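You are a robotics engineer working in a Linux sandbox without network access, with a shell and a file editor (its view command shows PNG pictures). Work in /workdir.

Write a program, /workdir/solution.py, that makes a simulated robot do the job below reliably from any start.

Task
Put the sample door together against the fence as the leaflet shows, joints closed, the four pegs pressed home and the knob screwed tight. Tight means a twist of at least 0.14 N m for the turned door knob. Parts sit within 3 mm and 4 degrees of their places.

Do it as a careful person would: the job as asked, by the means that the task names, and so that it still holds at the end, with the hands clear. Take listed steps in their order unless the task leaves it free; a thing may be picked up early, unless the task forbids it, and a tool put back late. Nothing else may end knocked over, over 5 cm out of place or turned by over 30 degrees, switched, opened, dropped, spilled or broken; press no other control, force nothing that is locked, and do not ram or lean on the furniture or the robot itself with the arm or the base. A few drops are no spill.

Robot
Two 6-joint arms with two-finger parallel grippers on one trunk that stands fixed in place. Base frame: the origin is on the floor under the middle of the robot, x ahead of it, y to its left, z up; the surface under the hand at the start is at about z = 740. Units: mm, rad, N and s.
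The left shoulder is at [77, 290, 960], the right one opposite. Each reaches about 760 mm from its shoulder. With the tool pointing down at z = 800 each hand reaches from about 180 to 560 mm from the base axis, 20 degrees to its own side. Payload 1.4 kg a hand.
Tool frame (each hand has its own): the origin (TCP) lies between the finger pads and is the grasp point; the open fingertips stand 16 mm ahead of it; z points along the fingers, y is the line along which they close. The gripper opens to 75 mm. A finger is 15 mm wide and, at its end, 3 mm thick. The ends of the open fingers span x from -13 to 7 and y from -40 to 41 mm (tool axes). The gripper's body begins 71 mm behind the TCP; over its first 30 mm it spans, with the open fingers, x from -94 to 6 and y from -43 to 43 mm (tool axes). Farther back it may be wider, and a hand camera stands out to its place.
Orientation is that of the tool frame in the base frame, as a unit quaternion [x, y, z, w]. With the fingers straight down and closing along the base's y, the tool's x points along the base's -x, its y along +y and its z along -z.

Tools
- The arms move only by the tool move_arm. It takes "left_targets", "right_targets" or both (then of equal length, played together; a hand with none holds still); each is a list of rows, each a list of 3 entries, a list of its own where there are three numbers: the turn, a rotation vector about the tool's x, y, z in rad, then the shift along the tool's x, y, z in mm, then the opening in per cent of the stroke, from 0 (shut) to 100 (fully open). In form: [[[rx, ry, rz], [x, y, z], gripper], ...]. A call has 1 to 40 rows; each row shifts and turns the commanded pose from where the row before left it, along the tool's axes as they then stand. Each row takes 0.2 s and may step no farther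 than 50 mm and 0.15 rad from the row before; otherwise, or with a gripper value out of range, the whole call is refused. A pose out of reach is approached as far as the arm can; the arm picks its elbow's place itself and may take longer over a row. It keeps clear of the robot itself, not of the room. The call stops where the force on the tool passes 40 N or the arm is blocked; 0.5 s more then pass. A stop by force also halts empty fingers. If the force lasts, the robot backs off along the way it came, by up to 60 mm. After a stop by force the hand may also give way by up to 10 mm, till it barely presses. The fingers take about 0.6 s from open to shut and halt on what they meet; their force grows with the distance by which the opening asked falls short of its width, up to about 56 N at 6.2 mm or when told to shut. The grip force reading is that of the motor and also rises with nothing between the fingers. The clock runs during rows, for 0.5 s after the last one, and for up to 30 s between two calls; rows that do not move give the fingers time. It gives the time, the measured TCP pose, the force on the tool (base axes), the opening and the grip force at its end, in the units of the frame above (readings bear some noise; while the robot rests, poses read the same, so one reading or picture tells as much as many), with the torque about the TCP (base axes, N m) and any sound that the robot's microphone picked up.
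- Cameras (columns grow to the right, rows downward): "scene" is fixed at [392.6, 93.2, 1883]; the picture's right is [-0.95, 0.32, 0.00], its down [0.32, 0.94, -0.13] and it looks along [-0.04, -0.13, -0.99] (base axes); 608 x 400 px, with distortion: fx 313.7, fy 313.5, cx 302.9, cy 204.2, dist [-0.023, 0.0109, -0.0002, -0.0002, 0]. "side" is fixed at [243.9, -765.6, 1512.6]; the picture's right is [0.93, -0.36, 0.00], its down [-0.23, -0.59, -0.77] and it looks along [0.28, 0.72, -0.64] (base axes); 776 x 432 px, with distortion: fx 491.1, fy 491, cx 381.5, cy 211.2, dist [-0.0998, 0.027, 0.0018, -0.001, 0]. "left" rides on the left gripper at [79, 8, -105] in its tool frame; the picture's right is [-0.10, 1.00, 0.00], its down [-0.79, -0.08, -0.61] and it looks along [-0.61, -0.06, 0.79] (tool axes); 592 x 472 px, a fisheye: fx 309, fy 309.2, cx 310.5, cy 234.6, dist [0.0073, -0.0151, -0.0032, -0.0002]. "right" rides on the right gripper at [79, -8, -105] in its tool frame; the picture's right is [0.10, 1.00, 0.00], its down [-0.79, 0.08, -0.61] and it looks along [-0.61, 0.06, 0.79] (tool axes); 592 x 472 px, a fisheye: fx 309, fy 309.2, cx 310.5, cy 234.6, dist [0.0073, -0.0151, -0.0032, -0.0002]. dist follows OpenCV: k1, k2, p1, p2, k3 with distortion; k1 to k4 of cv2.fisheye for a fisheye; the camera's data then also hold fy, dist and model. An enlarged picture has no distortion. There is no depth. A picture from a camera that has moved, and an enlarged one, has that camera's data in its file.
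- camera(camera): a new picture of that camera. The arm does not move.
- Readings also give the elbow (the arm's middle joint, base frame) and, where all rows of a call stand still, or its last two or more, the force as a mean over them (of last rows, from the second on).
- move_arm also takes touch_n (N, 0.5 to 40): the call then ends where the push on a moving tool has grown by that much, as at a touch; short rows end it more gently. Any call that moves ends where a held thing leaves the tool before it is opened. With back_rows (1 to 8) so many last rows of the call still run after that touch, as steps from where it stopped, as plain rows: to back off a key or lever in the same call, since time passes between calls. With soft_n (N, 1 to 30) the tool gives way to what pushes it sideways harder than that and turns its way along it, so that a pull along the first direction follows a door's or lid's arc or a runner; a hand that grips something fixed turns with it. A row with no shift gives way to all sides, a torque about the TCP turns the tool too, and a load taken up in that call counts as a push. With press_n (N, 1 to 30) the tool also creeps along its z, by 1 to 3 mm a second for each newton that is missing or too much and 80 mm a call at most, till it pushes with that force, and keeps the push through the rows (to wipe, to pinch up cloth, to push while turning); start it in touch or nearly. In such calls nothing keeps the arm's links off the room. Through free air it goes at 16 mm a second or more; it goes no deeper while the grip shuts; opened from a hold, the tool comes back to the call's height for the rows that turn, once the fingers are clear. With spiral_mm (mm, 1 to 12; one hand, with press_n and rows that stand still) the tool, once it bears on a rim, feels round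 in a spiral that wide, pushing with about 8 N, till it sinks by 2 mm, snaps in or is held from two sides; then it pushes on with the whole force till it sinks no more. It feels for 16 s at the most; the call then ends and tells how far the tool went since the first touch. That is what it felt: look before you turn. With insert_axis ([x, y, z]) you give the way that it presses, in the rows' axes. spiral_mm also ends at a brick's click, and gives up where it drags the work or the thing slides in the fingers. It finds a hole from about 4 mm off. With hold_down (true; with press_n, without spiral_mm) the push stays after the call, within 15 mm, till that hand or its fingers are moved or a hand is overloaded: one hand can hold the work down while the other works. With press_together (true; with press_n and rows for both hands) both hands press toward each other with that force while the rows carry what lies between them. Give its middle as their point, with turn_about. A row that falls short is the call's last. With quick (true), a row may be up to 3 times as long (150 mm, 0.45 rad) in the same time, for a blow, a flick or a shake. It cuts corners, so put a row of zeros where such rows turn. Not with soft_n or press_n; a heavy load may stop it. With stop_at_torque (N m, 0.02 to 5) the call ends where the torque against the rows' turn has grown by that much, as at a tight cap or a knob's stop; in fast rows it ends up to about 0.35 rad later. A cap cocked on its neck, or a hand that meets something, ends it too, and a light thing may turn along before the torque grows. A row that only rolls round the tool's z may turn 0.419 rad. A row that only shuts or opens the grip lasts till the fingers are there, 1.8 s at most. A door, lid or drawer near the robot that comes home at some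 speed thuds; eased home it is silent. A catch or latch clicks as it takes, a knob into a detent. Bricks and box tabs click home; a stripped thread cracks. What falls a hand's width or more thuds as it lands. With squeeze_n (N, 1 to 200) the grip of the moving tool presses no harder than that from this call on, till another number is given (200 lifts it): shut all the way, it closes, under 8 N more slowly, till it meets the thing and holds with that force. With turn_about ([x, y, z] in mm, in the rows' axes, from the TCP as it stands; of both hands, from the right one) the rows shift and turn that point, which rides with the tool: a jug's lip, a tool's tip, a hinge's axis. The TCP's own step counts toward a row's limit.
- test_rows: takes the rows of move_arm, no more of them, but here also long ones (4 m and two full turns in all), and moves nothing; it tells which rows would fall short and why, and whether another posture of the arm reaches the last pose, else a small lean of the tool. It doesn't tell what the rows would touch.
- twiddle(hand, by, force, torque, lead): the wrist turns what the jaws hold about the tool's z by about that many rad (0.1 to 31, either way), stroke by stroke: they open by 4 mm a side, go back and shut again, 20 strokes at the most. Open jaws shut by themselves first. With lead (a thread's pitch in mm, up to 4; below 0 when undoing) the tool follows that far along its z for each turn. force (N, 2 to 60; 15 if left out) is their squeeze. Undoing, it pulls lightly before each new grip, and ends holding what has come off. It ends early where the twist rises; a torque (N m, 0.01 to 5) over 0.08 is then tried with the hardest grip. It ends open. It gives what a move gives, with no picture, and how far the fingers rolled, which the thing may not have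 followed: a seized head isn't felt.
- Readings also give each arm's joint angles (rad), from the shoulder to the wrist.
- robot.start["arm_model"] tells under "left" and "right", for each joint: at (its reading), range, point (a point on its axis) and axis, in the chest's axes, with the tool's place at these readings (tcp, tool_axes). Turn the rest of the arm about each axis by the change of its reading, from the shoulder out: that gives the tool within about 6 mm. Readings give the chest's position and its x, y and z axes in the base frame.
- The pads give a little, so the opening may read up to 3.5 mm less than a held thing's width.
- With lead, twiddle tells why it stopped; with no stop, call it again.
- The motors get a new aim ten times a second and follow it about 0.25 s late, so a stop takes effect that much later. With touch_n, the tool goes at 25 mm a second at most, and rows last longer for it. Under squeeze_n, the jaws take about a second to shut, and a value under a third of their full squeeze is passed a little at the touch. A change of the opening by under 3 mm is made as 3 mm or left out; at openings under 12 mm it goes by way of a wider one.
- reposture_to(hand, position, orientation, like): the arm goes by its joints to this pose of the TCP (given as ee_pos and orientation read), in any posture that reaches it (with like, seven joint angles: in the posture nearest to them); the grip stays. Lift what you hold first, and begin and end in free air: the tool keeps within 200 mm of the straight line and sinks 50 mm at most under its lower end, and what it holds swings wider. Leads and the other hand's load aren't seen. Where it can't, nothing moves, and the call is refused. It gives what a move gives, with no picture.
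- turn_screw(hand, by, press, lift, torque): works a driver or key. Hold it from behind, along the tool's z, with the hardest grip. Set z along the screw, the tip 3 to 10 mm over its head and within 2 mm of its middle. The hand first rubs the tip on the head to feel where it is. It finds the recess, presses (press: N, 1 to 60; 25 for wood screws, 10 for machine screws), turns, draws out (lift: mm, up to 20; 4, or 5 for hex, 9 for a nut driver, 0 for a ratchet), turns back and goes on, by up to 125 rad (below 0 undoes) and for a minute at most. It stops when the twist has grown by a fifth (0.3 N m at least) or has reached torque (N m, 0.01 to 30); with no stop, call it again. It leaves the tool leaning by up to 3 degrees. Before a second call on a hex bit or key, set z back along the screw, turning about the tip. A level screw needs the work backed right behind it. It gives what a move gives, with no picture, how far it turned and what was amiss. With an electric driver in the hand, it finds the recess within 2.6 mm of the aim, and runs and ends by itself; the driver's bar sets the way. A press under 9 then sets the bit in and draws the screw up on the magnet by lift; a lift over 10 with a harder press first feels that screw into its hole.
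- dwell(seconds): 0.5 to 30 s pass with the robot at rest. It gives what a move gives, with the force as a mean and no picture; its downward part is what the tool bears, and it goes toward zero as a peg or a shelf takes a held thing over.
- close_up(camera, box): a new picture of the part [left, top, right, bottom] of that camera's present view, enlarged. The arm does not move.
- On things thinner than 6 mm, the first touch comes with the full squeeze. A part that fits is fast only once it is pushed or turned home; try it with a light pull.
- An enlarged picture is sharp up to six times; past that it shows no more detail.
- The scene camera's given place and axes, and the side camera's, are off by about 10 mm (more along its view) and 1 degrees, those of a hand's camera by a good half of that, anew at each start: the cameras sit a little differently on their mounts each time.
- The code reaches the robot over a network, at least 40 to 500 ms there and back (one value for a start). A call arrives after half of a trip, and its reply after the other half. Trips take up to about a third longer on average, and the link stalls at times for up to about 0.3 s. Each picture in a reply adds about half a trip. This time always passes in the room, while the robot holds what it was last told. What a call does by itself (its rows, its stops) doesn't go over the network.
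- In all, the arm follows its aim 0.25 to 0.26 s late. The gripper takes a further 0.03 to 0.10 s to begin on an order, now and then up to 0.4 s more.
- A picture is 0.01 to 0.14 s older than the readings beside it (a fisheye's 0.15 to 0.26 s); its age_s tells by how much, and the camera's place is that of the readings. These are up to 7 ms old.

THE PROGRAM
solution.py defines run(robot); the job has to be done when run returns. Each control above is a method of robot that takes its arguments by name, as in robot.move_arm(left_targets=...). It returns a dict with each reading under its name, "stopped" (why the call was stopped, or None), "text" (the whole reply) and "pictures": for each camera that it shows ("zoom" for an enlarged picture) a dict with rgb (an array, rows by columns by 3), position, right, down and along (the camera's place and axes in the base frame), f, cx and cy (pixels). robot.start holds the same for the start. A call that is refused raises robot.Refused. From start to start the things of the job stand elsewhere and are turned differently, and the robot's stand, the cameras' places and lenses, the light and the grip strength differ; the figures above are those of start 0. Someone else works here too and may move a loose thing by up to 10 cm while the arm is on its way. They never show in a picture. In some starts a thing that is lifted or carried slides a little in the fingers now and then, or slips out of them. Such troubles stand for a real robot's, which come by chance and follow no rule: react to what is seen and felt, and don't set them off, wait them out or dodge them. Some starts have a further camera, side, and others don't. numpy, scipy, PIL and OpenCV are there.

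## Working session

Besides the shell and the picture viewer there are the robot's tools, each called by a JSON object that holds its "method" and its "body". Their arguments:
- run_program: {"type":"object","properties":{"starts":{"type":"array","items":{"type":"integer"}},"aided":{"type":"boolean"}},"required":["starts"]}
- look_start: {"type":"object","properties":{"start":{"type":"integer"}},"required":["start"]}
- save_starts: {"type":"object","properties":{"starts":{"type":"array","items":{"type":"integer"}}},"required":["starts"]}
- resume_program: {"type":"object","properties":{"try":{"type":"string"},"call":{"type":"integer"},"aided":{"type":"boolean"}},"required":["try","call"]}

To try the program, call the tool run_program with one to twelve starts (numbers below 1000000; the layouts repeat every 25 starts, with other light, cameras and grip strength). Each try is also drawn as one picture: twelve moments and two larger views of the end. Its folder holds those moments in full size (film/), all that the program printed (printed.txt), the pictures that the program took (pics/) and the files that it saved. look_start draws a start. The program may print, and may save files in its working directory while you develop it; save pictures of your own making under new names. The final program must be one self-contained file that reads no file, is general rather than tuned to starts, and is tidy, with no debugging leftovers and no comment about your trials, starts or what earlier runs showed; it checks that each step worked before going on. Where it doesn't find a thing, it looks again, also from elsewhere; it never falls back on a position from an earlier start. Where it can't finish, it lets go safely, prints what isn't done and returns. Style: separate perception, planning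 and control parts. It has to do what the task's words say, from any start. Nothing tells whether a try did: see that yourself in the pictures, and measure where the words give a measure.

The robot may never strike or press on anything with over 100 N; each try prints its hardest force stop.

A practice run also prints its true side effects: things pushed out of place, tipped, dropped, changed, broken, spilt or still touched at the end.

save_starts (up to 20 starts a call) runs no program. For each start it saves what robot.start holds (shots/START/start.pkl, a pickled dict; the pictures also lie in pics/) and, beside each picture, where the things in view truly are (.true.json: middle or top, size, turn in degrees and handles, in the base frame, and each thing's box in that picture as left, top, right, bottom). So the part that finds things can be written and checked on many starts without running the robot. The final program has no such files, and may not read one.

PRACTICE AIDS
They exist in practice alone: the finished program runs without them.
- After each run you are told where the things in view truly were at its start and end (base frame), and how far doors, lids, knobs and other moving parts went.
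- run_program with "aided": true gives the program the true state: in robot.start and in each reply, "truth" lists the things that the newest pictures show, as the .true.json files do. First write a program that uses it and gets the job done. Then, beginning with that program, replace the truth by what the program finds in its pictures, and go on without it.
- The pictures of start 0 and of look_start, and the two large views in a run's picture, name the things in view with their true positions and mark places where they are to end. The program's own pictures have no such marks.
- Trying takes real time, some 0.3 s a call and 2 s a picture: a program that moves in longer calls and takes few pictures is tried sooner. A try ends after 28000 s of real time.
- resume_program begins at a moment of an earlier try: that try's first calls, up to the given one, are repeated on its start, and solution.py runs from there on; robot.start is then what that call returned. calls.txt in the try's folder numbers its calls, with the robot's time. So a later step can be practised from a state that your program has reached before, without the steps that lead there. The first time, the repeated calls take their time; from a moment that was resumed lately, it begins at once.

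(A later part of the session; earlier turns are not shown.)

```bash
cd /workdir && cat src/70_job.py
```

```text
# ----------------------------------------------------------------------------
# The job
# ----------------------------------------------------------------------------

TRIES = 8
MOST_STEPS = 120


class Job:
    """Does whatever the bench shows to be next in the leaflet's order, till nothing is left."""

    def __init__(self, robot):
        self.worker = Worker(robot)
        self.bench = self.worker.bench
        self.door = Door(self.bench)
        self.task = "finding the parts"
        self.begun = set()
        self.tries = collections.Counter()
        self.pushes = collections.Counter()
        self.silent = collections.Counter()
        self.closed_at = None
        self.tight = False

    def next_step(self):
        """What isn't done yet, and the method with its arguments that does it; None when the door is finished."""
        filled, strays = self.door.filled(), self.door.strays()
        empty = next((slot for slot in SLOTS if slot not in filled), None)
        short = self.short_slots(filled)
        holes = [] if empty else [functools.partial(self.door.hole, slot, side, filled[slot]) for slot, side in HOLES]
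        pegged = [self.door.standing_at("peg", hole()) in self.bench.ties for hole in holes]
        wanted = empty.kind if empty else "knob" if all(pegged) else "peg"
        astray = self.door.is_astray()
        if strays and (short or astray or [part.kind for part in strays] != [wanted]):
            return f"clearing the {strays[0].kind} out of the way", self.clear, strays[0]
        if astray:
            return "bringing the frame back to the fence", self.bring_back
        upcoming = TONGUED if TONGUED in filled and filled[TONGUED].pose[0, 3] < TONGUED.mouth - 10 else empty
        crooked = set(short) <= {upcoming} and self.crooked_rail(upcoming, filled)
        if crooked:
            return f"squaring the rails for {upcoming.name}", self.square, crooked, filled[crooked]
        if short:
            last = list(filled)[-1]
            slot = next((slot for slot in short if slot in RAILS and last is not TONGUED), last)
            return f"pushing {slot.name} home", self.push_home, slot, filled[slot]
        if not empty and abs(filled[TONGUED].pose[1, 3]) > (1.2 if self.tight else 2.5):
            return "squaring the door", self.shift, filled[TONGUED], lambda: 0.0
        if empty:
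            return f"laying {empty.name}", self.lay, empty
        if not all(pegged):
            number = pegged.index(False)
            slot, side = HOLES[number]
            stile, home = filled[slot], self.door.hole(slot, side)
            return f"pressing peg {number + 1} home", self.fit_peg, holes[number], stile, home
        if not self.tight:
            return "screwing the knob tight", self.fit_knob, filled[TONGUED]
        return None

    def short_slots(self, filled):
        """The slots whose parts have yet to be pushed home.

        The tongued stile takes all others along. It is closed by a firm push, and again if it has given since.
        """
        if TONGUED in filled and filled[TONGUED].pose[0, 3] > TONGUED.mouth:
            return [TONGUED] if self.closed_at is None or filled[TONGUED].pose[0, 3] < self.closed_at - 0.9 else []
        return [slot for slot, part in filled.items() if slot.lacking(part) > HOME]

    def crooked_rail(self, slot, filled):
        """The rail whose rear tenon has to be set right before a slot's part can come in; None if both will do."""
        if slot not in (*BOARDS, TONGUED):
            return None
        outward = [(self.door.tenon(rail, filled[rail], -1)[1] - filled[GROOVED].pose[1, 3]) * side - HOLE_Y
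                   for rail, side in zip(RAILS, both(1))]
        narrowest, widest, skew = (-1.2, 1.2, 2.5) if slot is TONGUED else (-2.5, 6, 3.5)
        if narrowest < sum(outward) < widest and abs(outward[1] - outward[0]) / 2 < skew:
            return None
        return RAILS[np.argmax(np.abs(outward))]

    def choose(self, kind, goal):
        """The loose part of a kind to take next: one that is in the way, else the nearest that a hand can take."""
        if not any(part.kind == kind for part in self.door.loose()):
            self.worker.survey()
            self.worker.scout(kind)
        strays = self.door.strays()

        def rank(part):
            awkward = part.has_fallen or part.bottom < -5 or not is_level(part)
            return part not in strays, awkward, round(part.middle[0] / 20), -abs(part.middle[1])
        parts = sorted((part for part in self.door.loose() if part.kind == kind), key=rank)
        if not parts:
            raise Trouble(f"no loose {kind} is to be seen")
        return next((part for part in parts if len(parts) == 1 or self.worker.planner.fetch(part, goal)), parts[0])

    def clear(self, part):
        self.worker.take(part, Goal([], usual_grips(part.kind)), aside=True)

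    def lay(self, slot, part=None):
        """Set a part down at the entry of its slot. One that has got stuck on its way in is drawn back first."""
        arm = self.worker.take(part or self.choose(slot.kind, slot.goal), slot.goal)
        if part and arm.load[0, 3] > slot.entry[0, 3] + 2:
            self.worker.withdraw(arm, slot.entry[0, 3])
        self.pushes[slot] = 0
        tolerance = spread(1.5, 1.5, 1.2, 1) if slot in BOARDS else np.r_[1.5, 0.6, spread(0, 0.7, 1.2, 1)[2:]]
        point = (-slot.rear * 99, 1, 0) if slot in RAILS else (0, 0, 0)
        self.worker.put(arm, lambda: self.door.entry(slot), tolerance, point)

    def push_home(self, slot, part):
        """Push a part home, more firmly each time. A rail that is caught at its mortise is set straight first.

        A part that stays short after all that is laid anew.
        """
        tries = self.pushes[slot]
        self.pushes[slot] += 1
        inside = part.pose[0, 3] > slot.mouth + 12
        if tries >= (5 if inside or slot is TONGUED else 3) and slot.lacking(part) > HOME and not self.door.is_pegged:
            self.bench.release(part)
            self.lay(slot, part)
        elif slot is TONGUED:
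            self.close(part, tries)
        else:
            if tries and slot in RAILS and not inside:
                place = self.door.straight(slot, part) @ flat(0, -0.7 * tries)
                self.worker.steer(part, shoulder_grips(-slot.rear), place)
            hanging = math.copysign(55, yaw_of(part.pose)) if slot in BOARDS and abs(yaw_of(part.pose)) > 0.045 else 0
            self.worker.shove(part, lambda: self.door.home(slot, part), slot.rear_face, min(3 + 4 * tries, 12), hanging)
        if slot.lacking(part) <= HOME:
            self.pushes[slot] = 0
            filled = self.door.filled()
            for held in RAILS if slot is TONGUED else {slot} & {*BOARDS}:
                stile = filled[GROOVED]
                self.bench.tie(filled[held], stile, stile.pose @ inverse(GROOVED.place) @ held.place)

    def close(self, stile, tries):
        """Line the tongued stile up and push it over the tenons. An end that hangs back is pushed level first."""
        line = functools.partial(self.door.middle_line, TONGUED)
        if stile.pose[0, 3] < TONGUED.mouth + 4 and abs(line() - stile.pose[1, 3]) > ON_LINE / (2 if tries else 1):
            self.shift(stile, line)
        x, yaw = stile.pose[0, 3], yaw_of(stile.pose)
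        if abs(yaw) > 0.02 and TONGUED.mouth - 3 < x < TONGUED.place[0, 3] - 4:
            aim = flat(x + HOLE_Y * abs(yaw) + 2, stile.pose[1, 3])
            self.worker.shove(stile, lambda: aim, TONGUED.rear_face, 4.0, math.copysign(80, yaw))
            return
        self.worker.shove(stile, lambda: self.door.home(TONGUED, stile), TONGUED.rear_face, 8.0,
                          mouth=TONGUED.mouth if x < TONGUED.mouth + 4 else None, slack=ON_LINE * (1.5 + 0.4 * tries))
        if TONGUED.lacking(stile) <= 2:
            self.closed_at = min(stile.pose[0, 3], TONGUED.place[0, 3] + 0.3)

    def shift(self, stile, line):
        """Push the tongued stile by one of its ends till its middle lies on a line."""
        face = (0, 1 if stile.pose[1, 3] > line() else -1)
        self.worker.inch(stile, lambda: shifted(stile.pose, y=line() - stile.pose[1, 3]), face)

    def square(self, slot, rail):
        self.worker.steer(rail, tenon_grips(slot.rear), self.door.straight(slot, rail))

    def bring_back(self):
        """Push the frame in line with the stops, and walk it in between them."""
        self.worker.survey()
        if not self.door.is_astray():
            return
        self.closed_at = None
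        open_behind = list(self.door.built())[-1] in BOARDS
        with self.bench.frame_as_one() as frame:
            for _ in range(40):
                ends = front_corners(frame.pose)
                off_line = carry(frame.pose, frame.shape.middle)[1]
                if abs(off_line) > (9 if ends[:, 0].max() > STOP_X else 4) or abs(yaw_of(frame.pose)) > 0.1:
                    self.line_frame_up(frame)
                elif ends[:, 0].min() < FENCE_X - 9:
                    self.walk_frame(frame, ends)
                else:
                    return
                if open_behind:
                    self.worker.gather(frame)
        raise Trouble("it doesn't go in between the stops")

    def line_frame_up(self, frame):
        push = self.worker.planner.slide(frame)
        if push is None:
            raise Trouble("no hand can push it the right way")
        face, along, step = push
        self.worker.shove(frame, lambda: frame.pose @ step, face, along=along)

    def walk_frame(self, frame, ends):
        """Push the end that lags past the other. If only the other is in, that first goes over to its stop."""
        lagging, leading = sorted(ends, key=lambda end: end[0] + 0.7 * abs(end[1]))
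        side = 1 if lagging[1] > 0 else -1
        if lagging[0] < STOP_X + 1.5 < leading[0]:
            def at_its_stop():
                return shifted(frame.pose, y=-131.6 * side - carry(frame.pose, (FENCE_X, -130 * side, 0))[1])
            along = next((x for x in (105, 60) if self.worker.planner.can_push(frame, (0, side), x, frame.pose)), 20)
            self.worker.inch(frame, at_its_stop, (0, side), along)
        step = sliding(frame, REAR, side * HOLE_Y, min(leading[0] + 12, FENCE_X) - lagging[0])
        self.worker.shove(frame, lambda: frame.pose @ step, REAR, along=side * HOLE_Y)

    def fit_peg(self, hole, stile, home):
        """A peg is home once it has been heard to snap in. If it stays high, the frame is closed again first."""
        goal = Goal([hole(), raised(hole(), PEG_SEAT - THICKNESS)], usual_grips("peg"))
        standing = self.door.standing_at("peg", hole())
        peg = standing or self.choose("peg", goal)
        arm = self.worker.take(peg, goal)
        self.bench.release(peg)
        snaps = arm.snaps
        if standing:
            self.worker.sink(arm, hole())
        else:
            self.worker.seek(arm, hole)
        self.worker.press(arm, snaps)
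        height = max(arm.load[2, 3], PEG_SEAT)
        self.bench.built_in[peg] = raised(home, height - THICKNESS)
        self.worker.let_go(arm, pose((*hole()[:2, 3], height)))
        if arm.snaps == snaps:
            if height > PEG_SEAT + 3:
                self.closed_at = None
                raise Trouble("the peg sticks in its hole")
            self.silent[peg] += 1
            if self.silent[peg] < 3:
                raise Trouble("the peg hasn't snapped in")
            print(f"While {self.task}: it is down as far as it goes, but it wasn't heard to snap in.")
        self.bench.tie(peg, stile, raised(hole(), PEG_SEAT - THICKNESS))
        if all(peg in self.bench.ties for peg in self.bench.of_kind("peg")) and not self.bench.missing("peg"):
            self.bench.fuse(stile)

    def fit_knob(self, stile):
        stud = functools.partial(self.door.stud, stile)
        goal = Goal([raised(stud(), -8)], round_grips("knob", (TURNING_TILT,)))
        knob = self.door.standing_at("knob", stud())
        if knob is None:
            knob = self.choose("knob", goal)
            self.worker.start_thread(self.worker.take(knob, goal), stud)
        self.bench.built_in[knob] = raised(TONGUED.place, THICKNESS)
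        grip = goal.grips[0]
        arm = max(self.worker.arms, key=lambda arm: np.subtract(*self.worker.planner.sweep(arm, knob.pose, grip.tool))
                  - 0.8 * arm.parked)
        self.worker.screw(arm, knob, stile, stud, grip)
        self.bench.fuse(stile)
        self.tight, self.closed_at = True, None

    def advance(self):
        """Do the next step. Tells if there was none left."""
        if self.bench.stale:
            self.worker.survey()
        self.door.note_progress()
        step = self.next_step()
        if step is None:
            return True
        self.task, method, *arguments = step
        if self.task not in self.begun:
            self.begun.add(self.task)
            self.tries.clear()
        self.tries[self.task] += 1
        method(*arguments)
        return False

    def run(self):
        """Whatever goes wrong in a step, the hands are freed and the bench is looked at anew."""
        for _ in range(MOST_STEPS):
            try:
                if self.advance():
                    self.worker.survey()
                    if self.next_step() is None:
                        print("The door is finished.")
                        return
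            except Exception as trouble:
                print(f"While {self.task}: {trouble}.")
                self.tries["trouble"] += 0.4
                self.free_hands()
            if max(self.tries.values(), default=0) > TRIES:
                break
        print(f"Not done: {self.task} and the steps after it.")
        self.free_hands(park=True)

    def free_hands(self, park=False):
        try:
            self.worker.recover()
            for arm in self.worker.arms if park else ():
                self.worker.park(arm)
        except Exception as trouble:
            print(f"While freeing the hands: {trouble}.")


def run(robot):
    Job(robot).run()
```

```bash
cd /workdir && cat src/38_bench.py
```

```text
# ----------------------------------------------------------------------------
# Perception: keeping track of the bench
# ----------------------------------------------------------------------------

WITHIN_REACH = flat(485, -30, 0, TABLE_HEIGHT + KIT_HEIGHT)
LEAST_DOUBT = level_doubt(0.3, 0.12)


class Trouble(Exception):
    """A step didn't work out."""


def on_sight_line(eye, seen, before):
    """A picture hardly tells how far off a small thing is. In the hand it stays put, or it slides along its axis."""
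    sight, away = unit(seen[:3, 3] - eye), before[:3, 3] - eye
    distance = sight @ away
    if np.linalg.norm(distance * sight - away) > 1.6 and abs(sight @ before[:3, 2]) < 0.9:
        distance = np.linalg.lstsq(np.stack([sight, before[:3, 2]], axis=1), away, rcond=None)[0][0]
    return pose(eye + distance * sight, seen[:3, :3])


class Bench:
    """Where the kit and its parts are, as the cameras have shown them.

    The parts that are built in, each with its place in the finished door, make up the frame.
    """

    def __init__(self, robot):
        self.robot = robot
        self.kit = Body("kit", np.eye(4))
        self.parts = []
        self.built_in = {}
        self.ties = {}
        self.mistaken = []
        self.kit_pose = WITHIN_REACH
        self.felt = {}
        self.stale = True

    @property
    def bodies(self):
        return [self.kit] + self.parts

    def others(self, *parts):
        return [body for body in self.bodies if body not in parts]

    def of_kind(self, kind):
        return [part for part in self.parts if part.kind == kind]

    def missing(self, kind):
        return LOOSE_PARTS[kind] - len(self.of_kind(kind))

    def tie(self, part, host, place):
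        """A part that sits fast on another is no longer judged by itself: it goes where its host goes."""
        self.ties[part] = host, inverse(host.pose) @ place
        self.move_tied()

    def fuse(self, host):
        """All that is built in so far has become one piece, which goes where one of its parts goes."""
        for part, place in self.built_in.items():
            if part is not host:
                self.tie(part, host, host.pose @ inverse(self.built_in[host]) @ place)

    def move_tied(self):
        for part, (host, place) in self.ties.items():
            part.pose = host.pose @ place

    def release(self, part):
        """A part no longer counts as built in, and neither do those that came after it."""
        members = list(self.built_in)
        for member in members[members.index(part):] if part in members else ():
            del self.built_in[member]
            self.ties.pop(member, None)

    def frame(self):
        """All that is built in as one body. Its pose tells how far it is off its place."""
        stile, place = next(iter(self.built_in.items()))
        off = stile.pose @ inverse(place)
        return Body("frame", flat(*off[:2, 3], yaw_of(off)), level_doubt(1.5, 1), joined_shape(self.built_in))

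    def move_frame(self, frame, tolerance):
        """Put each part that is built in where the frame has it, unless it is about there already."""
        for part, place in self.built_in.items():
            there = flat(*frame.pose[:2, 3], yaw_of(frame.pose), part.pose[2, 3] - place[2, 3]) @ place
            if np.any(np.abs(gap(part.pose, there)) > tolerance):
                part.pose, part.doubt = there, np.maximum(part.doubt, level_doubt(1.5, 1))
        self.move_tied()

    def find_frame(self, views):
        if self.built_in:
            self.move_frame(search_frame(views, self.others(*self.built_in), self.frame()), spread(5, 4))

    @contextlib.contextmanager
    def frame_as_one(self):
        """For a while, the frame stands in for its parts."""
        frame = self.frame()
        self.parts = [part for part in self.parts if part not in self.built_in] + [frame]
        try:
            yield frame
        finally:
            self.parts = [part for part in self.parts if part is not frame] + list(self.built_in)
            self.move_frame(frame, 0)

    def unsettle(self):
        """After a push, any part of the door may have moved a little."""
        for part in self.parts:
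            if abs(part.middle[1]) < 140:
                part.doubt = np.maximum(part.doubt, level_doubt(1.2, 1))

    def overview(self):
        """Enlarged views of the kit and the table round it from the scene camera."""
        picture = self.robot.camera(camera="scene")["pictures"]["scene"]
        whole = find_kit(picture, self.kit_pose)
        if whole is None:
            raise Trouble("the kit board doesn't show in the scene camera")
        self.kit_pose = stated_pose(picture) @ inverse(whole.pose)
        views = []
        for y in (-310, 0, 310):
            corners = whole.pixels(np.array(box((-230, 190), (y - 190, y + 190), (0,)), float))
            limits = np.r_[np.maximum(corners.min(axis=0), 0), np.minimum(corners.max(axis=0), whole.size - 1)]
            picture = self.robot.close_up(camera="scene", box=[int(limit) for limit in limits])["pictures"]["zoom"]
            place = inverse(self.kit_pose) @ stated_pose(picture)
            doubt = spread(2, 0.2, 4, 0.3) * (1, 1 if y else 0.1, 1, 1, 1, 1)
            view = View(picture, place, about_origin(place, np.diag(doubt ** 2)))
            view.balance([self.kit], whole.felt)
            Fit(view, self.bodies, [self.kit], {}, (5, 4, 3, 2))
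            views.append(view)
        return views

    def survey(self):
        """With both hands empty and out of the way, check the known parts and find the missing ones."""
        views = self.overview()
        self.find_frame(views)
        known = self.parts or [Body("grooved stile", flat(FENCE_X - 19, 0), level_doubt(2, 1))]
        self.parts, unsure = [], []
        pegged = any(part.kind == "peg" for part in self.built_in)
        for part in known:
            view, rest = clearest(views, part.middle), [self.kit] + [other for other in known if other is not part]
            seen = part.copy(level_doubt(1.5, 1))
            if part in self.ties or pegged and part in self.built_in and part.kind in FLAT_PARTS:
                self.parts.append(part)
            elif examine(view, rest, seen)[0] > STILL_THERE:
                moved = np.linalg.norm(seen.middle - part.middle)
                part.pose = seen.pose if moved > 4 and part not in self.built_in else part.pose
                part.doubt = seen.doubt if moved > 2 else part.doubt
                self.parts.append(part)
            elif (standing_out(view, rest + [part], part) or 0) > 0.4:
                (self.parts if part in self.built_in else unsure).append(part)
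            else:
                self.release(part)
        self.find_missing(views, self.mistaken)
        for part in unsure:
            if self.missing(part.kind) and not any(overlap(part, other) for other in self.parts):
                self.parts.append(part)
        self.stale = False

    def find_missing(self, views, ruled_out=()):
        for peg in pegs_in_holder():
            if self.missing("peg") and not any(overlap(peg, other) for other in [*self.parts, *ruled_out]):
                if examine(clearest(views, peg.middle), self.bodies, peg.copy(0))[0] > FOUND:
                    self.parts.append(peg)
        for kind in LOOSE_PARTS:
            if self.missing(kind):
                self.parts += search(views, self.bodies, kind, self.missing(kind), ruled_out)

    def hand_view(self, arm):
        """A picture from a hand, set where the arm's calibration has it."""
        picture = arm.picture()
        if arm.mount is None:
            rough = View(picture, arm.tool @ arm.stated_mount, None)
            rough.balance(self.bodies + hand_bodies(arm.tool, arm.opening))
            arm.mount = fit_mount(picture, arm.stated_mount, arm.opening, rough.felt)
        camera, covariance = arm.calibration.expect(arm.joints, arm.play, arm.mount)
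        view = View(picture, camera, covariance, hand_bodies(arm.tool, arm.opening))
        if arm.held:
            arm.held.pose = arm.tool @ arm.hold
            view.riders.append(arm.held)
        view.balance(self.bodies + view.riders, self.felt.get(arm.side))
        return view

    def align(self, view, unsure):
        """Fit a hand's camera, and the parts, to its picture."""
        bodies = self.bodies + view.riders
        wanted = [body for body in bodies if body.kind not in ("fingers", "palm") and body not in self.ties]
        priors = {item: item.pose for item in [view] + wanted}
        ahead = carry(view.pose, [[0, 0, 150]])
        if pixel_doubt(view, ahead, view.pose[:3, 3], view.covariance) > 5:
            place_camera(view, bodies)
            view.balance(bodies, view.felt)
            priors.update({rider: rider.pose for rider in view.riders})
        fit = Fit(view, bodies, wanted, priors)
        for body in (body for body in unsure if body in wanted):
            alone = fit_alone(view, bodies, body, fit.priors[body])
            if alone.beats(fit, body):
                fit = Fit(view, bodies, wanted, fit.priors | {body: alone.priors[body]}, (4, 2.5, 2))
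            body.pose = fit.poses[body]
        return fit

    def look(self, arm, *unsure):
        """Look through a hand's camera. This corrects the arm's calibration, the parts in view and the one held."""
        view = self.hand_view(arm)
        unsure = [*unsure, arm.held] if arm.held else unsure
        before = {body: body.pose for body in self.parts + view.riders}
        expected, covariance = view.pose, view.covariance
        for widening in (1, 3, 8):
            view.covariance = covariance * widening ** 2
            fit = self.align(view, unsure)
            if fit.share > 0.4:
                break
            view.pose = expected
            for body, place in before.items():
                body.pose = place
        else:
            raise Trouble(f"the kit doesn't show as expected in the {arm.side} camera")
        arm.calibration.learn(view.pose, fit.covariance)
        self.felt[arm.side] = view.felt
        if arm.held:
            tool = view.pose @ inverse(arm.mount)
            if arm.held.kind in ROUND_PARTS and arm.held.doubt[2] > 1:
                arm.held.pose = on_sight_line(view.pose[:3, 3], arm.held.pose, tool @ arm.hold)
            arm.hold = inverse(tool) @ arm.held.pose
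        for part in (part for part in self.parts if part not in self.ties):
            if fit.counts[part] > 100 and fit.shares[part] < 0.4:
                self.follow(view, part, fit.shares[part])
            elif fit.shares[part] > 0.3 and is_level(part):
                part.doubt = np.maximum(fit.doubts[part], LEAST_DOUBT)
            elif not is_level(part):
                bring_to_rest(part, view.pose[:3, 3], self.others(part))
        self.move_tied()
        return view, fit

    def follow(self, view, part, share):
        """Look near by for a part that fits badly where it was. One that is built in can't have gone far by itself."""
        seen = part.copy(level_doubt(6, 3))
        score = examine(view, self.others(part), seen)[0]
        plausible = part not in self.built_in or np.linalg.norm(seen.middle - part.middle) < 5
        if plausible and score > max(FOUND, share + 0.1):
            part.pose, part.doubt = seen.pose, np.maximum(part.doubt, level_doubt(1, 0.5))
        elif share < 0.2:
            self.stale = True
            if part in self.built_in and part.kind in FLAT_PARTS:
                raise Trouble("the frame isn't where it was")

    def poses_to_test(self, part, eye):
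        """A part where it is thought to be, and the other ways in which a loose one may lie there."""
        options, others = [part.copy(level_doubt(2, 1.5))], self.others(part)
        if part.kind not in LOOSE_PARTS or part in self.built_in:
            return options
        if part.kind in ROUND_PARTS:
            stands_free = part.bottom > ground(others, part.middle) - 2
            return options + (postures(part.kind, eye, part.middle, others) if stands_free else [])
        if any(self.missing(kind) for kind in FLAT_PARTS):
            hiding = flat(*part.pose[:2, 3], yaw_of(part.pose), THICKNESS if part.bottom < 4 else 0)
            options.append(Body(part.kind, hiding, level_doubt(5, 2)))
        options += [reversed_body(option) for option in options]
        if at_the_edge(*part.middle[:2]).any():
            options += layings(part.kind, *part.middle[:2], yaw_of(part.pose), others)
        return options

    def rule_out(self, part):
        """Forget a loose peg or knob, and don't take the same spot of an overview for one again."""
        if part.kind in ROUND_PARTS and part not in self.built_in:
            self.parts.remove(part)
            self.mistaken.append(part)

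    def inspect(self, arm, part):
        """Look at a part before touching it: is it there, and which way round? If not, is it near by?"""
        part.doubt = np.maximum(part.doubt, level_doubt(2, 1.5))
        try:
            view, _ = self.look(arm, part)
        except Trouble:
            if part.bottom < -5:
                self.rule_out(part)
            raise
        others, options = self.others(part), self.poses_to_test(part, view.pose[:3, 3])
        score, seen = likeliest(view, others, options)
        if score < STILL_THERE:
            self.stale = True
            loose = part.kind in LOOSE_PARTS and part not in self.built_in
            seen = next(iter(search([view], others, part.kind, 1)), None) if loose else None
        if seen is None:
            self.rule_out(part)
            if part.kind in ROUND_PARTS:
                self.release(part)
            raise Trouble(f"the {part.kind} isn't where it was")
        if seen is not options[0]:
            part.pose, part.doubt = seen.pose, seen.doubt
```

```bash
cd /workdir && sed -n 1,330p src/60_skills.py
```

```text
# ----------------------------------------------------------------------------
# Control: handling the parts
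# ----------------------------------------------------------------------------

PARKED = np.array([-1.05, 0.0, 1.8, 1.3, math.pi / 2, 0.0])
LOOKOUTS = ((-40, 90, 130, 0, 0.3), (-90, 130, 100, -1.2, 0.2), (-20, 250, 90, 0, 0.3), (-20, 380, 150, 0, 0.4),
            (-140, 380, 130, 0, 0), (-140, 200, 130, 0, 0), (-140, 20, 130, 0, 0))
COARSE = spread(1.5, 1.2, 1.3, 1.5)
UNKNOWN_HEIGHT = spread(0.3, 0.01, 2, 0.03)
UP = np.array([0.0, 0.0, 1.0])
HOVER = 3.5
SLIDING_FORCE = 6.0
ON_LINE = 0.8
TIGHT = 0.2
PITCH = 0.7
PEG_SEAT = 3.0
HARDEST_PUSH = 51
SLIPPING_SQUEEZE = 30


class Worker:
    """Picks, places and pushes parts with one hand at a time, while the other keeps out of the way."""

    def __init__(self, robot):
        self.robot = robot
        self.bench = Bench(robot)
        self.arms = [Arm(robot, side) for side in ("left", "right")]
        self.planner = Planner(self.arms, self.bench)
        for arm in self.arms:
            arm.calibration = Calibration(arm.chain, self.bench.kit_pose)

    def lift_needed(self, arm, tool):
        """How far a tool pose has to rise till the hand, and what it holds, clear everything on the kit."""
        points = [carry(tool, finger_shape(0).corners), carry(tool, HAND.corners)]
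        if arm.held:
            points.append(carry(tool @ arm.hold, arm.held.shape.corners))
        tops = [carry(part.pose, part.shape.corners)[:, 2].max() + 14 for part in self.bench.parts]
        return max([TRAVEL_HEIGHT] + tops) - np.vstack(points)[:, 2].min()

    def lift_off(self, arm):
        """Lift a held part a little. A peg that is tight in its holder is pulled; all else that sticks is left."""
        start = arm.tool
        in_holder = arm.held.kind == "peg" and abs(arm.load[1, 3] - HOLDER_Y) < 10
        for pull in (0, 5, 10, 15) if in_holder else (0,):
            arm.line(raised(start, 20), 7, pull * UP, arm.hold[:3, 3])
            if arm.tool[2, 3] > start[2, 3] + 9:
                return
        kind = arm.held.kind
        arm.line(start, force=NO_FORCE)
        self.let_go(arm)
        raise Trouble(f"the {kind} is stuck")

    def rise(self, arm):
        if arm.held and self.lift_needed(arm, arm.tool) > 30:
            self.lift_off(arm)
        height = self.lift_needed(arm, arm.tool)
        if height > 5:
            high = raised(arm.tool, height)
            if arm.calibration.margins(np.array([arm.tool, high])).min() > 0.01:
                arm.line(high, pace=10)
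            else:
                arm.dip(-height, TIP)

    def park(self, arm):
        if not arm.parked:
            self.rise(arm)
            arm.swing(arm.calibration.tool(PARKED, arm.play), pace=40)
            arm.parked = True

    def survey(self):
        for arm in self.arms:
            self.park(arm)
        self.bench.survey()

    def look_out(self, arm, x, y, z, yaw, tilt):
        """Look at the arm's own side of the kit from high up, or from as near to there as is easy. Gives the view."""
        side = arm.sign
        tools = np.array([pointing(x - 15 * step, side * (y + 10 * step), z, side * yaw, tilt + 0.05 * abs(step))
                          for step in (0, 1, -1, 2, -2, 3, -3, 4, 5)])
        arm.swing(tools[np.argmax(np.minimum(arm.calibration.margins(tools), 0.2))])
        return self.bench.look(arm)[0]

    def employ(self, arm):
        """Get a hand ready to move over the kit. The first time, it gets its bearings."""
        for other in self.arms:
            if other is not arm:
                self.park(other)
        arm.parked = False
        if arm.mount is None:
            arm.calibration = Calibration(arm.chain, self.bench.kit_pose)
            for lookout in LOOKOUTS[:3]:
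                self.look_out(arm, *lookout)
        self.rise(arm)

    def scout(self, kind):
        """Look for a missing part with the hands' cameras."""
        for arm, lookout in itertools.product(self.arms, LOOKOUTS):
            if self.bench.missing(kind):
                self.employ(arm)
                with contextlib.suppress(Trouble):
                    self.bench.find_missing([self.look_out(arm, *lookout)])

    def travel(self, arm, tool):
        """Go over a tool pose. A load that juts out toward the leaflet is drawn back first."""
        self.employ(arm)
        jutting = carry(arm.load, arm.held.shape.corners)[:, 0].max() - KIT_HALF[0] if arm.held else 0
        if jutting > 10:
            arm.line(shifted(arm.tool, x=-jutting), pace=20)
        arm.swing(raised(tool, max(self.lift_needed(arm, tool), 15)))

    def reach_for(self, arm, part, tool):
        """Go over a tool pose, given in a part's frame, and look. Tells if the part lies as was thought."""
        planned = grip_frame(arm, part.kind, part.pose)
        self.travel(arm, planned @ tool)
        self.bench.inspect(arm, part)
        return np.all(np.abs(gap(planned, grip_frame(arm, part.kind, part.pose))) < spread(5, 5))

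    def pick(self, arm, part, grip):
        """Shut the fingers on a part under the hand, and see how they hold it."""
        arm.set_opening(grip.opening)
        arm.line(raised(grip_frame(arm, part.kind, part.pose) @ grip.tool, 22))
        if self.bench.look(arm, part)[1].shares[part] < 0.25:
            raise Trouble(f"the {part.kind} has gone from under the hand")
        frame = grip_frame(arm, part.kind, part.pose)
        if grip.opening - grip.width < 12:
            arm.settle(raised(frame @ grip.tool, 20), spread(1, 1, 2, 1.5), TIP)
        arm.line(frame @ grip.tool, pace=5)
        arm.settle(frame @ grip.tool, COARSE if part.kind in FLAT_PARTS else spread(0.9, 3, 1, 1.2))
        if part.kind in ROUND_PARTS:
            part.pose = frame
        if part.kind == "peg" and part.has_fallen:
            arm.dip(carry(arm.tool, finger_shape(0).corners)[:, 2].min() - part.bottom, TIP)
        arm.shut()
        if not grip.width - 7 < arm.opening < grip.width + 3:
            raise Trouble(f"the fingers missed the {part.kind}")
        self.bench.parts.remove(part)
        arm.held, arm.hold = part, clamped(part.kind, inverse(arm.tool) @ part.pose)
        part.doubt = spread(1.2, 1, 0.2, 0.6) if is_level(part) else spread(3, 6)
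        self.bench.look(arm)
        part.doubt = np.maximum(part.doubt, spread(1.5, 1.5))

    def take(self, part, goal, aside=False):
        """Pick a part up in a grip that serves at its goal, and give the arm; or only put it aside.

        On the way it may be pushed to where it can be had, or set down for a new grip.
        """
        for _ in range(8):
            plan = self.planner.fetch(part, goal, aside)
            if plan is None:
                self.push_free(part, goal)
                continue
            arm, grip, final = plan
            if arm.mount is None:
                self.employ(arm)
            elif self.reach_for(arm, part, grip.tool):
                self.pick(arm, part, grip)
                if final:
                    return arm
                self.set_down(arm, goal, aside)
                if aside:
                    return None
            elif aside:
                return None
        raise Trouble(f"the {part.kind} doesn't stay where it is seen")

    def push_free(self, part, goal):
        plan = self.planner.drag(part, goal) if part.kind in FLAT_PARTS else None
        if plan is None:
            self.bench.rule_out(part)
            raise Trouble(f"no hand can take the {part.kind}")
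        self.shove(part, lambda: plan[1], plan[0])

    def set_down(self, arm, goal, aside=False):
        """Put the held part on a free piece of the mat."""
        self.rise(arm)
        self.bench.look(arm)
        plan = self.planner.parking(arm, goal, aside)
        if not plan:
            raise Trouble(f"there is no free place for the {arm.held.kind}")
        arm.hold = inverse(plan[1].tool)
        self.put(arm, lambda: plan[2], spread(3, 3, 1.5, 1.5))

    def holding_at(self, arm, place):
        """The tool's pose that has the held part at a place."""
        return grip_frame(arm, arm.held.kind, place) @ inverse(arm.hold)

    def carry_to(self, arm, aim):
        """Carry the held part to over its aim, and look from there."""
        self.travel(arm, self.holding_at(arm, aim()))
        self.bench.look(arm)
        if arm.held.kind in FLAT_PARTS:
            above = self.holding_at(arm, raised(aim(), THICKNESS + 6))
            arm.line(above)
            arm.settle(above, 2 * COARSE)
        arm.line(self.holding_at(arm, raised(aim(), HOVER + 2)), pace=6)

    def line_up(self, arm, aim, tolerance, point=(0, 0, 0)):
        """Hold a point of the part just so over its aim that a dip will end there."""
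        for _ in range(3):
            self.bench.look(arm)
            lever = carry(arm.hold, point)
            target = shifted(self.holding_at(arm, aim()), *(HOVER * arm.plunge(lever)))
            if arm.is_at(target, 1.3 * tolerance, lever, dipping=True):
                return
            arm.settle(target, tolerance, lever, dipping=True)

    def put(self, arm, aim, tolerance, point=(0, 0, 0)):
        """Set the held part down on the mat. The aim is a function, as every look may correct it."""
        self.carry_to(arm, aim)
        self.line_up(arm, aim, tolerance, point)
        for _ in range(3 if arm.held.kind in FLAT_PARTS else 6):
            height = gap(aim(), arm.load)[2]
            if height > 0.6 or arm.held.kind in ROUND_PARTS:
                arm.dip(max(height + 0.6, 1.5 * (arm.held.kind in ROUND_PARTS)), arm.hold[:3, 3])
            if height - gap(aim(), arm.load)[2] < 0.4 and height < 3:
                break
        load = arm.load
        if lean_of(load) > 0.6:
            self.let_go(arm, shifted(load, z=-Body(arm.held.kind, load).bottom), level_doubt(4, 5))
        else:
            self.let_go(arm, flat(*load[:2, 3], yaw_of(load)), level_doubt(1.5, 1))

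    def let_go(self, arm, place=None, doubt=UNKNOWN_HEIGHT):
        """Open the fingers on a part that rests at a place, or else where the hand has it, and see where it is."""
        part, load = arm.held, arm.load
        arm.held = None
        self.bench.parts.append(part)
        part.pose = place if place is not None else load if lean_of(load) > 0.6 else facing(load, yaw_of(load))
        part.doubt = doubt
        arm.set_opening(arm.opening + 2 + 2 * FINGER_ROOM)
        self.rise(arm)
        self.bench.look(arm, part)

    def withdraw(self, arm, x):
        """Draw the held part back out of the frame, turning it straight about the end that is least far in."""
        load = arm.load
        yaw = round(yaw_of(load) / math.pi) * math.pi
        behind = load[0, 3] - abs(math.sin(yaw_of(load))) * arm.held.shape.high[1]
        for place in (behind, min(x, behind)):
            arm.line(self.holding_at(arm, flat(place, load[1, 3], yaw, load[2, 3] + 0.5)), 3, NO_FORCE)
        self.bench.unsettle()

    def get_behind(self, part, aim, face, along, run_up=6):
        """Set the fingers off a face of a flat part. Gives the arm, and its tool's pose on the part at the touch."""
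        back = flat(*np.multiply(face, run_up))
        for _ in range(3):
            way = self.planner.can_push(part, face, along, aim())
            if way is None:
                raise Trouble(f"no hand can push the {part.kind}")
            arm, grip = way
            if self.reach_for(arm, part, back @ grip.tool):
                arm.set_opening(grip.opening)
                start = part.pose @ back
                arm.line(start @ grip.tool, pace=6)
                arm.settle(start @ grip.tool, spread(1.2, 1, 1.3, 1.5), TIP)
                error = arm.error(start @ grip.tool, TIP)[:3] @ start[:3, :2]
                return arm, shifted(grip.tool, *-error * np.abs(face[::-1]))
        raise Trouble(f"the {part.kind} doesn't stay where it is seen")

    def push_along(self, arm, part, tool, place, face, limit, tolerance, force=0.0):
        """Push a part toward a place, with the tool at a pose in its frame, and note how far it should have got."""
        start, direction = part.pose, -place[:3, :2] @ face
        arm.drive(start @ tool, place @ tool, direction, limit, tolerance, force)
        whole = gap(start, place)[:3] @ direction
        done = max(whole - arm.error(place @ tool, TIP)[:3] @ direction, 0)
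        part.pose, part.doubt = blend(start, place, min(done / max(whole, 0.5), 1.2)), level_doubt(2.5, 2)
        self.bench.unsettle()

    def back_off(self, arm, part, face):
        arm.line(shifted(arm.tool, *part.pose[:3, :3] @ (6 * face[0], 6 * face[1], 4)), force=NO_FORCE)
        self.rise(arm)
        self.bench.look(arm, part)

    def guide(self, arm, part, aim, tool, face, mouth, slack):
        """Push a stile up to both tenons and over their tips, looking after each step. Tells if it went on well."""
        for x in (mouth - 4, mouth + 3, mouth + 7):
            if part.pose[0, 3] < mouth and abs(aim()[1, 3] - part.pose[1, 3]) > slack:
                return False
            if part.pose[0, 3] < x - 1.5:
                self.push_along(arm, part, tool, flat(x, part.pose[1, 3]), face, 3, 0.8)
                self.bench.look(arm, part)
                if part.pose[0, 3] < x - 2.5 and x > mouth or abs(yaw_of(part.pose)) > 0.025:
                    return False
        return True

    def shove(self, part, aim, face, force=0.0, along=0, mouth=None, slack=0.0):
        """Slide a flat part to its aim, with the fingers against a face, and press it there with a force."""
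        arm, tool = self.get_behind(part, aim, face, along)
        if mouth is None or self.guide(arm, part, aim, tool, face, mouth, slack):
            self.push_along(arm, part, tool, aim(), face, max(force, SLIDING_FORCE), 3.5, force)
        self.back_off(arm, part, face)

    def inch(self, part, aim, face, along=0):
        """Push a flat part by a few millimetres, bit by bit, till it is seen to be at its aim."""
        arm, tool = self.get_behind(part, aim, face, along)
        direction = -part.pose[:3, :2] @ face
        for _ in range(5):
            self.bench.look(arm, part)
            left = gap(part.pose, aim())[:3] @ direction
            if left < 0.6:
                break
            touching = arm.error(part.pose @ tool, TIP)[:3] @ direction < 0.5
            contact = inverse(part.pose) @ arm.tool if touching else tool
            self.push_along(arm, part, contact, shifted(part.pose, *direction * (0.9 * left)), face, SLIDING_FORCE, 0.6)
        self.back_off(arm, part, face)

    def gather(self, frame):
        """Push the boards after the frame as it moves on, but not so far that they take the stile off the rails."""
        start, end = flat(-45, 0), flat(-13, 0)
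        if self.planner.can_push(frame, REAR, 0, frame.pose @ start):
            arm, tool = self.get_behind(frame, lambda: frame.pose @ start, REAR, 0, run_up=45)
            arm.line(frame.pose @ end @ tool, 5, NO_FORCE)
            self.back_off(arm, frame, REAR)

    def steer(self, rail, grips, place):
        """Set one end of a rail sideways to where a pose has it, by shutting the fingers round that end."""
        way = self.planner.way(rail, grips, [place])
        if way is None:
            raise Trouble("no hand can reach the end of the rail")
        arm, grip = way
        self.travel(arm, place @ grip.tool)
        arm.set_opening(grip.opening)
        arm.line(place @ grip.tool, pace=6)
        self.bench.look(arm)
        arm.settle(place @ grip.tool, np.r_[2, 0.5, spread(0, 1.5, 1.5, 2)[2:]], TIP)
        arm.set_opening(grip.width - 0.5)
        arm.set_opening(grip.opening)
        self.bench.unsettle()
        self.rise(arm)
```

```bash
cd /workdir && python3 - <<'E'
import cv2, numpy as np
P='runs/054_start815/pics/'
names=[('076_right',(200,130,420,330)),('079_right',(200,130,420,330)),('083_right',(200,130,420,330)),('087_right',(200,130,420,330)),('090_right',(200,130,420,330)),('110_right',(200,130,420,330))]
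ims=[cv2.resize(cv2.imread(P+n+'.png')[b[1]:b[3],b[0]:b[2]],None,fx=2.6,fy=2.6,interpolation=cv2.INTER_CUBIC) for n,b in names]
cv2.imwrite('/tmp/m815.png',np.vstack([np.hstack(ims[:3]),np.hstack(ims[3:])]))
E
grep -n "def drive" -A42 src/50_arm.py; grep -n "def push_grips\|def can_push" -A26 src/40_planning.py
```

```text
407:    def drive(self, start, end, direction, limit, tolerance, force):
408-        """Push something along with the fingertips, from one pose of the tool till they are close to another.
409-
410-        The push grows as the hand is held back, up to a limit, and the hand is led back to its line as it strays.
411-        With a force, the push ends that much firmer.
412-        """
413-        length = gap(start @ pose(TIP), end @ pose(TIP))[:3] @ direction
414-        push, lead = 0.0, np.zeros(3)
415-        for _ in range(40):
416-            left = self.error(end, TIP)[:3] @ direction
417-            if left < tolerance or push > limit:
418-                break
419-            rest = max(left - PUSHING_PACE, 0.3 * left - tolerance, 0)
420-            target = shifted(blend(end, start, min(rest / max(length, 0.01), 1)), *direction * min(length - rest, 0))
421-            self.line(shifted(target, *lead), 5, push * direction)
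422-            error = self.error(target, TIP)[:3]
423-            give = direction @ self.slopes(TIP)[:3] @ self.leaning(self.joints, direction, TIP)
424-            push += 0.7 * (error @ direction) / give
425-            lead = np.clip(lead + 0.5 * (error - direction * (error @ direction)), -5, 5)
426-        if force and left < tolerance + 2:
427-            self.line(shifted(end, *(lead + direction)), 5, (np.clip(push, 0, 3) + force) * direction)
428-
429-    def can_push(self, joints, force, point):
430-        """Whether the robot lets the command stay as far beyond the arm as this push needs."""
431-        lead = gap(self.chain.place(joints), self.chain.place(joints + self.leaning(joints, force, point)))
432-        return np.linalg.norm(lead[:3]) < 116 and np.linalg.norm(lead[3:]) < math.radians(15.3)
433-
434-    def push(self, joints, force, point):
435-        """Push on something fixed, which the tool touches with the joints at these readings."""
436-        self.send([joints + self.lag.lead(joints, 0) + self.leaning(joints, force, point)], rest=1)
437-
438-    def thrust(self, joints, steady, peak, point):
439-        """From a steady push, push harder for a moment."""
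440-        low, high = (joints + self.lag.lead(joints, 0) + self.leaning(joints, force, point) for force in (steady, peak))
441-        self.send([high, high, low, low], quick=True)
442-
443-    def relax(self):
444-        self.run([self.joints], NO_FORCE)
445-
446-    def error(self, target, point=(0, 0, 0)):
447-        """The step that would bring a point of the tool to where the target has it."""
448-        return gap(self.tool @ pose(point), target @ pose(point))
449-
400:    def can_push(self, part, face, along, place):
401-        places = [part.pose @ flat(*np.multiply(face, 6)), place]
402-        return self.way(part, pushers(part.shape, face, along), places, going_along=self.bench.built_in)
403-
404-    def slide(self, frame):
405-        """The push that brings the frame best in line with the stops: the face, where on it and the step.
406-
407-        From behind it is pushed on the rails' lines only, as they would stay behind otherwise.
408-        """
409-        middle, bodies = np.r_[footing(frame.shape)[0], 0], self.bench.others(frame)
410-        least = min(room(outline_of(frame, frame.pose, 7), bodies) - 0.3, 3)
411-        sides = (-40, round(middle[0]) - 15, 105)
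412-        spots = {REAR: both(HOLE_Y), (1, 0): (0, *both(HOLE_Y)), (0, -1): sides, (0, 1): sides}
413-        pushes = [(face, along, sliding(frame, face, along, way))
414-                  for face in spots for along in spots[face] for way in (7, 12, 18, 24, 32)]
415-
416-        def cost(push):
417-            place = frame.pose @ push[2]
418-            front = front_corners(place)[:, 0].max() - (STOP_X - 15)
419-            overhang = max(-KIT_HALF[0] - 35 - carry(place, frame.shape.corners)[:, 0].min(), 0)
420-            return math.hypot(max(-0.3 * front, 2 * front), 2 * overhang, carry(place, middle)[1], 180 * yaw_of(place))
421-        for face, along, step in sorted(pushes, key=cost):
422-            places = [frame.pose @ blend(np.eye(4), step, share) for share in (0.5, 1)]
423-            if all(room(outline_of(frame, place, 7), bodies) > least for place in places):
424-                if self.can_push(frame, face, along, places[-1]):
425-                    return face, along, step
426-        return None
```

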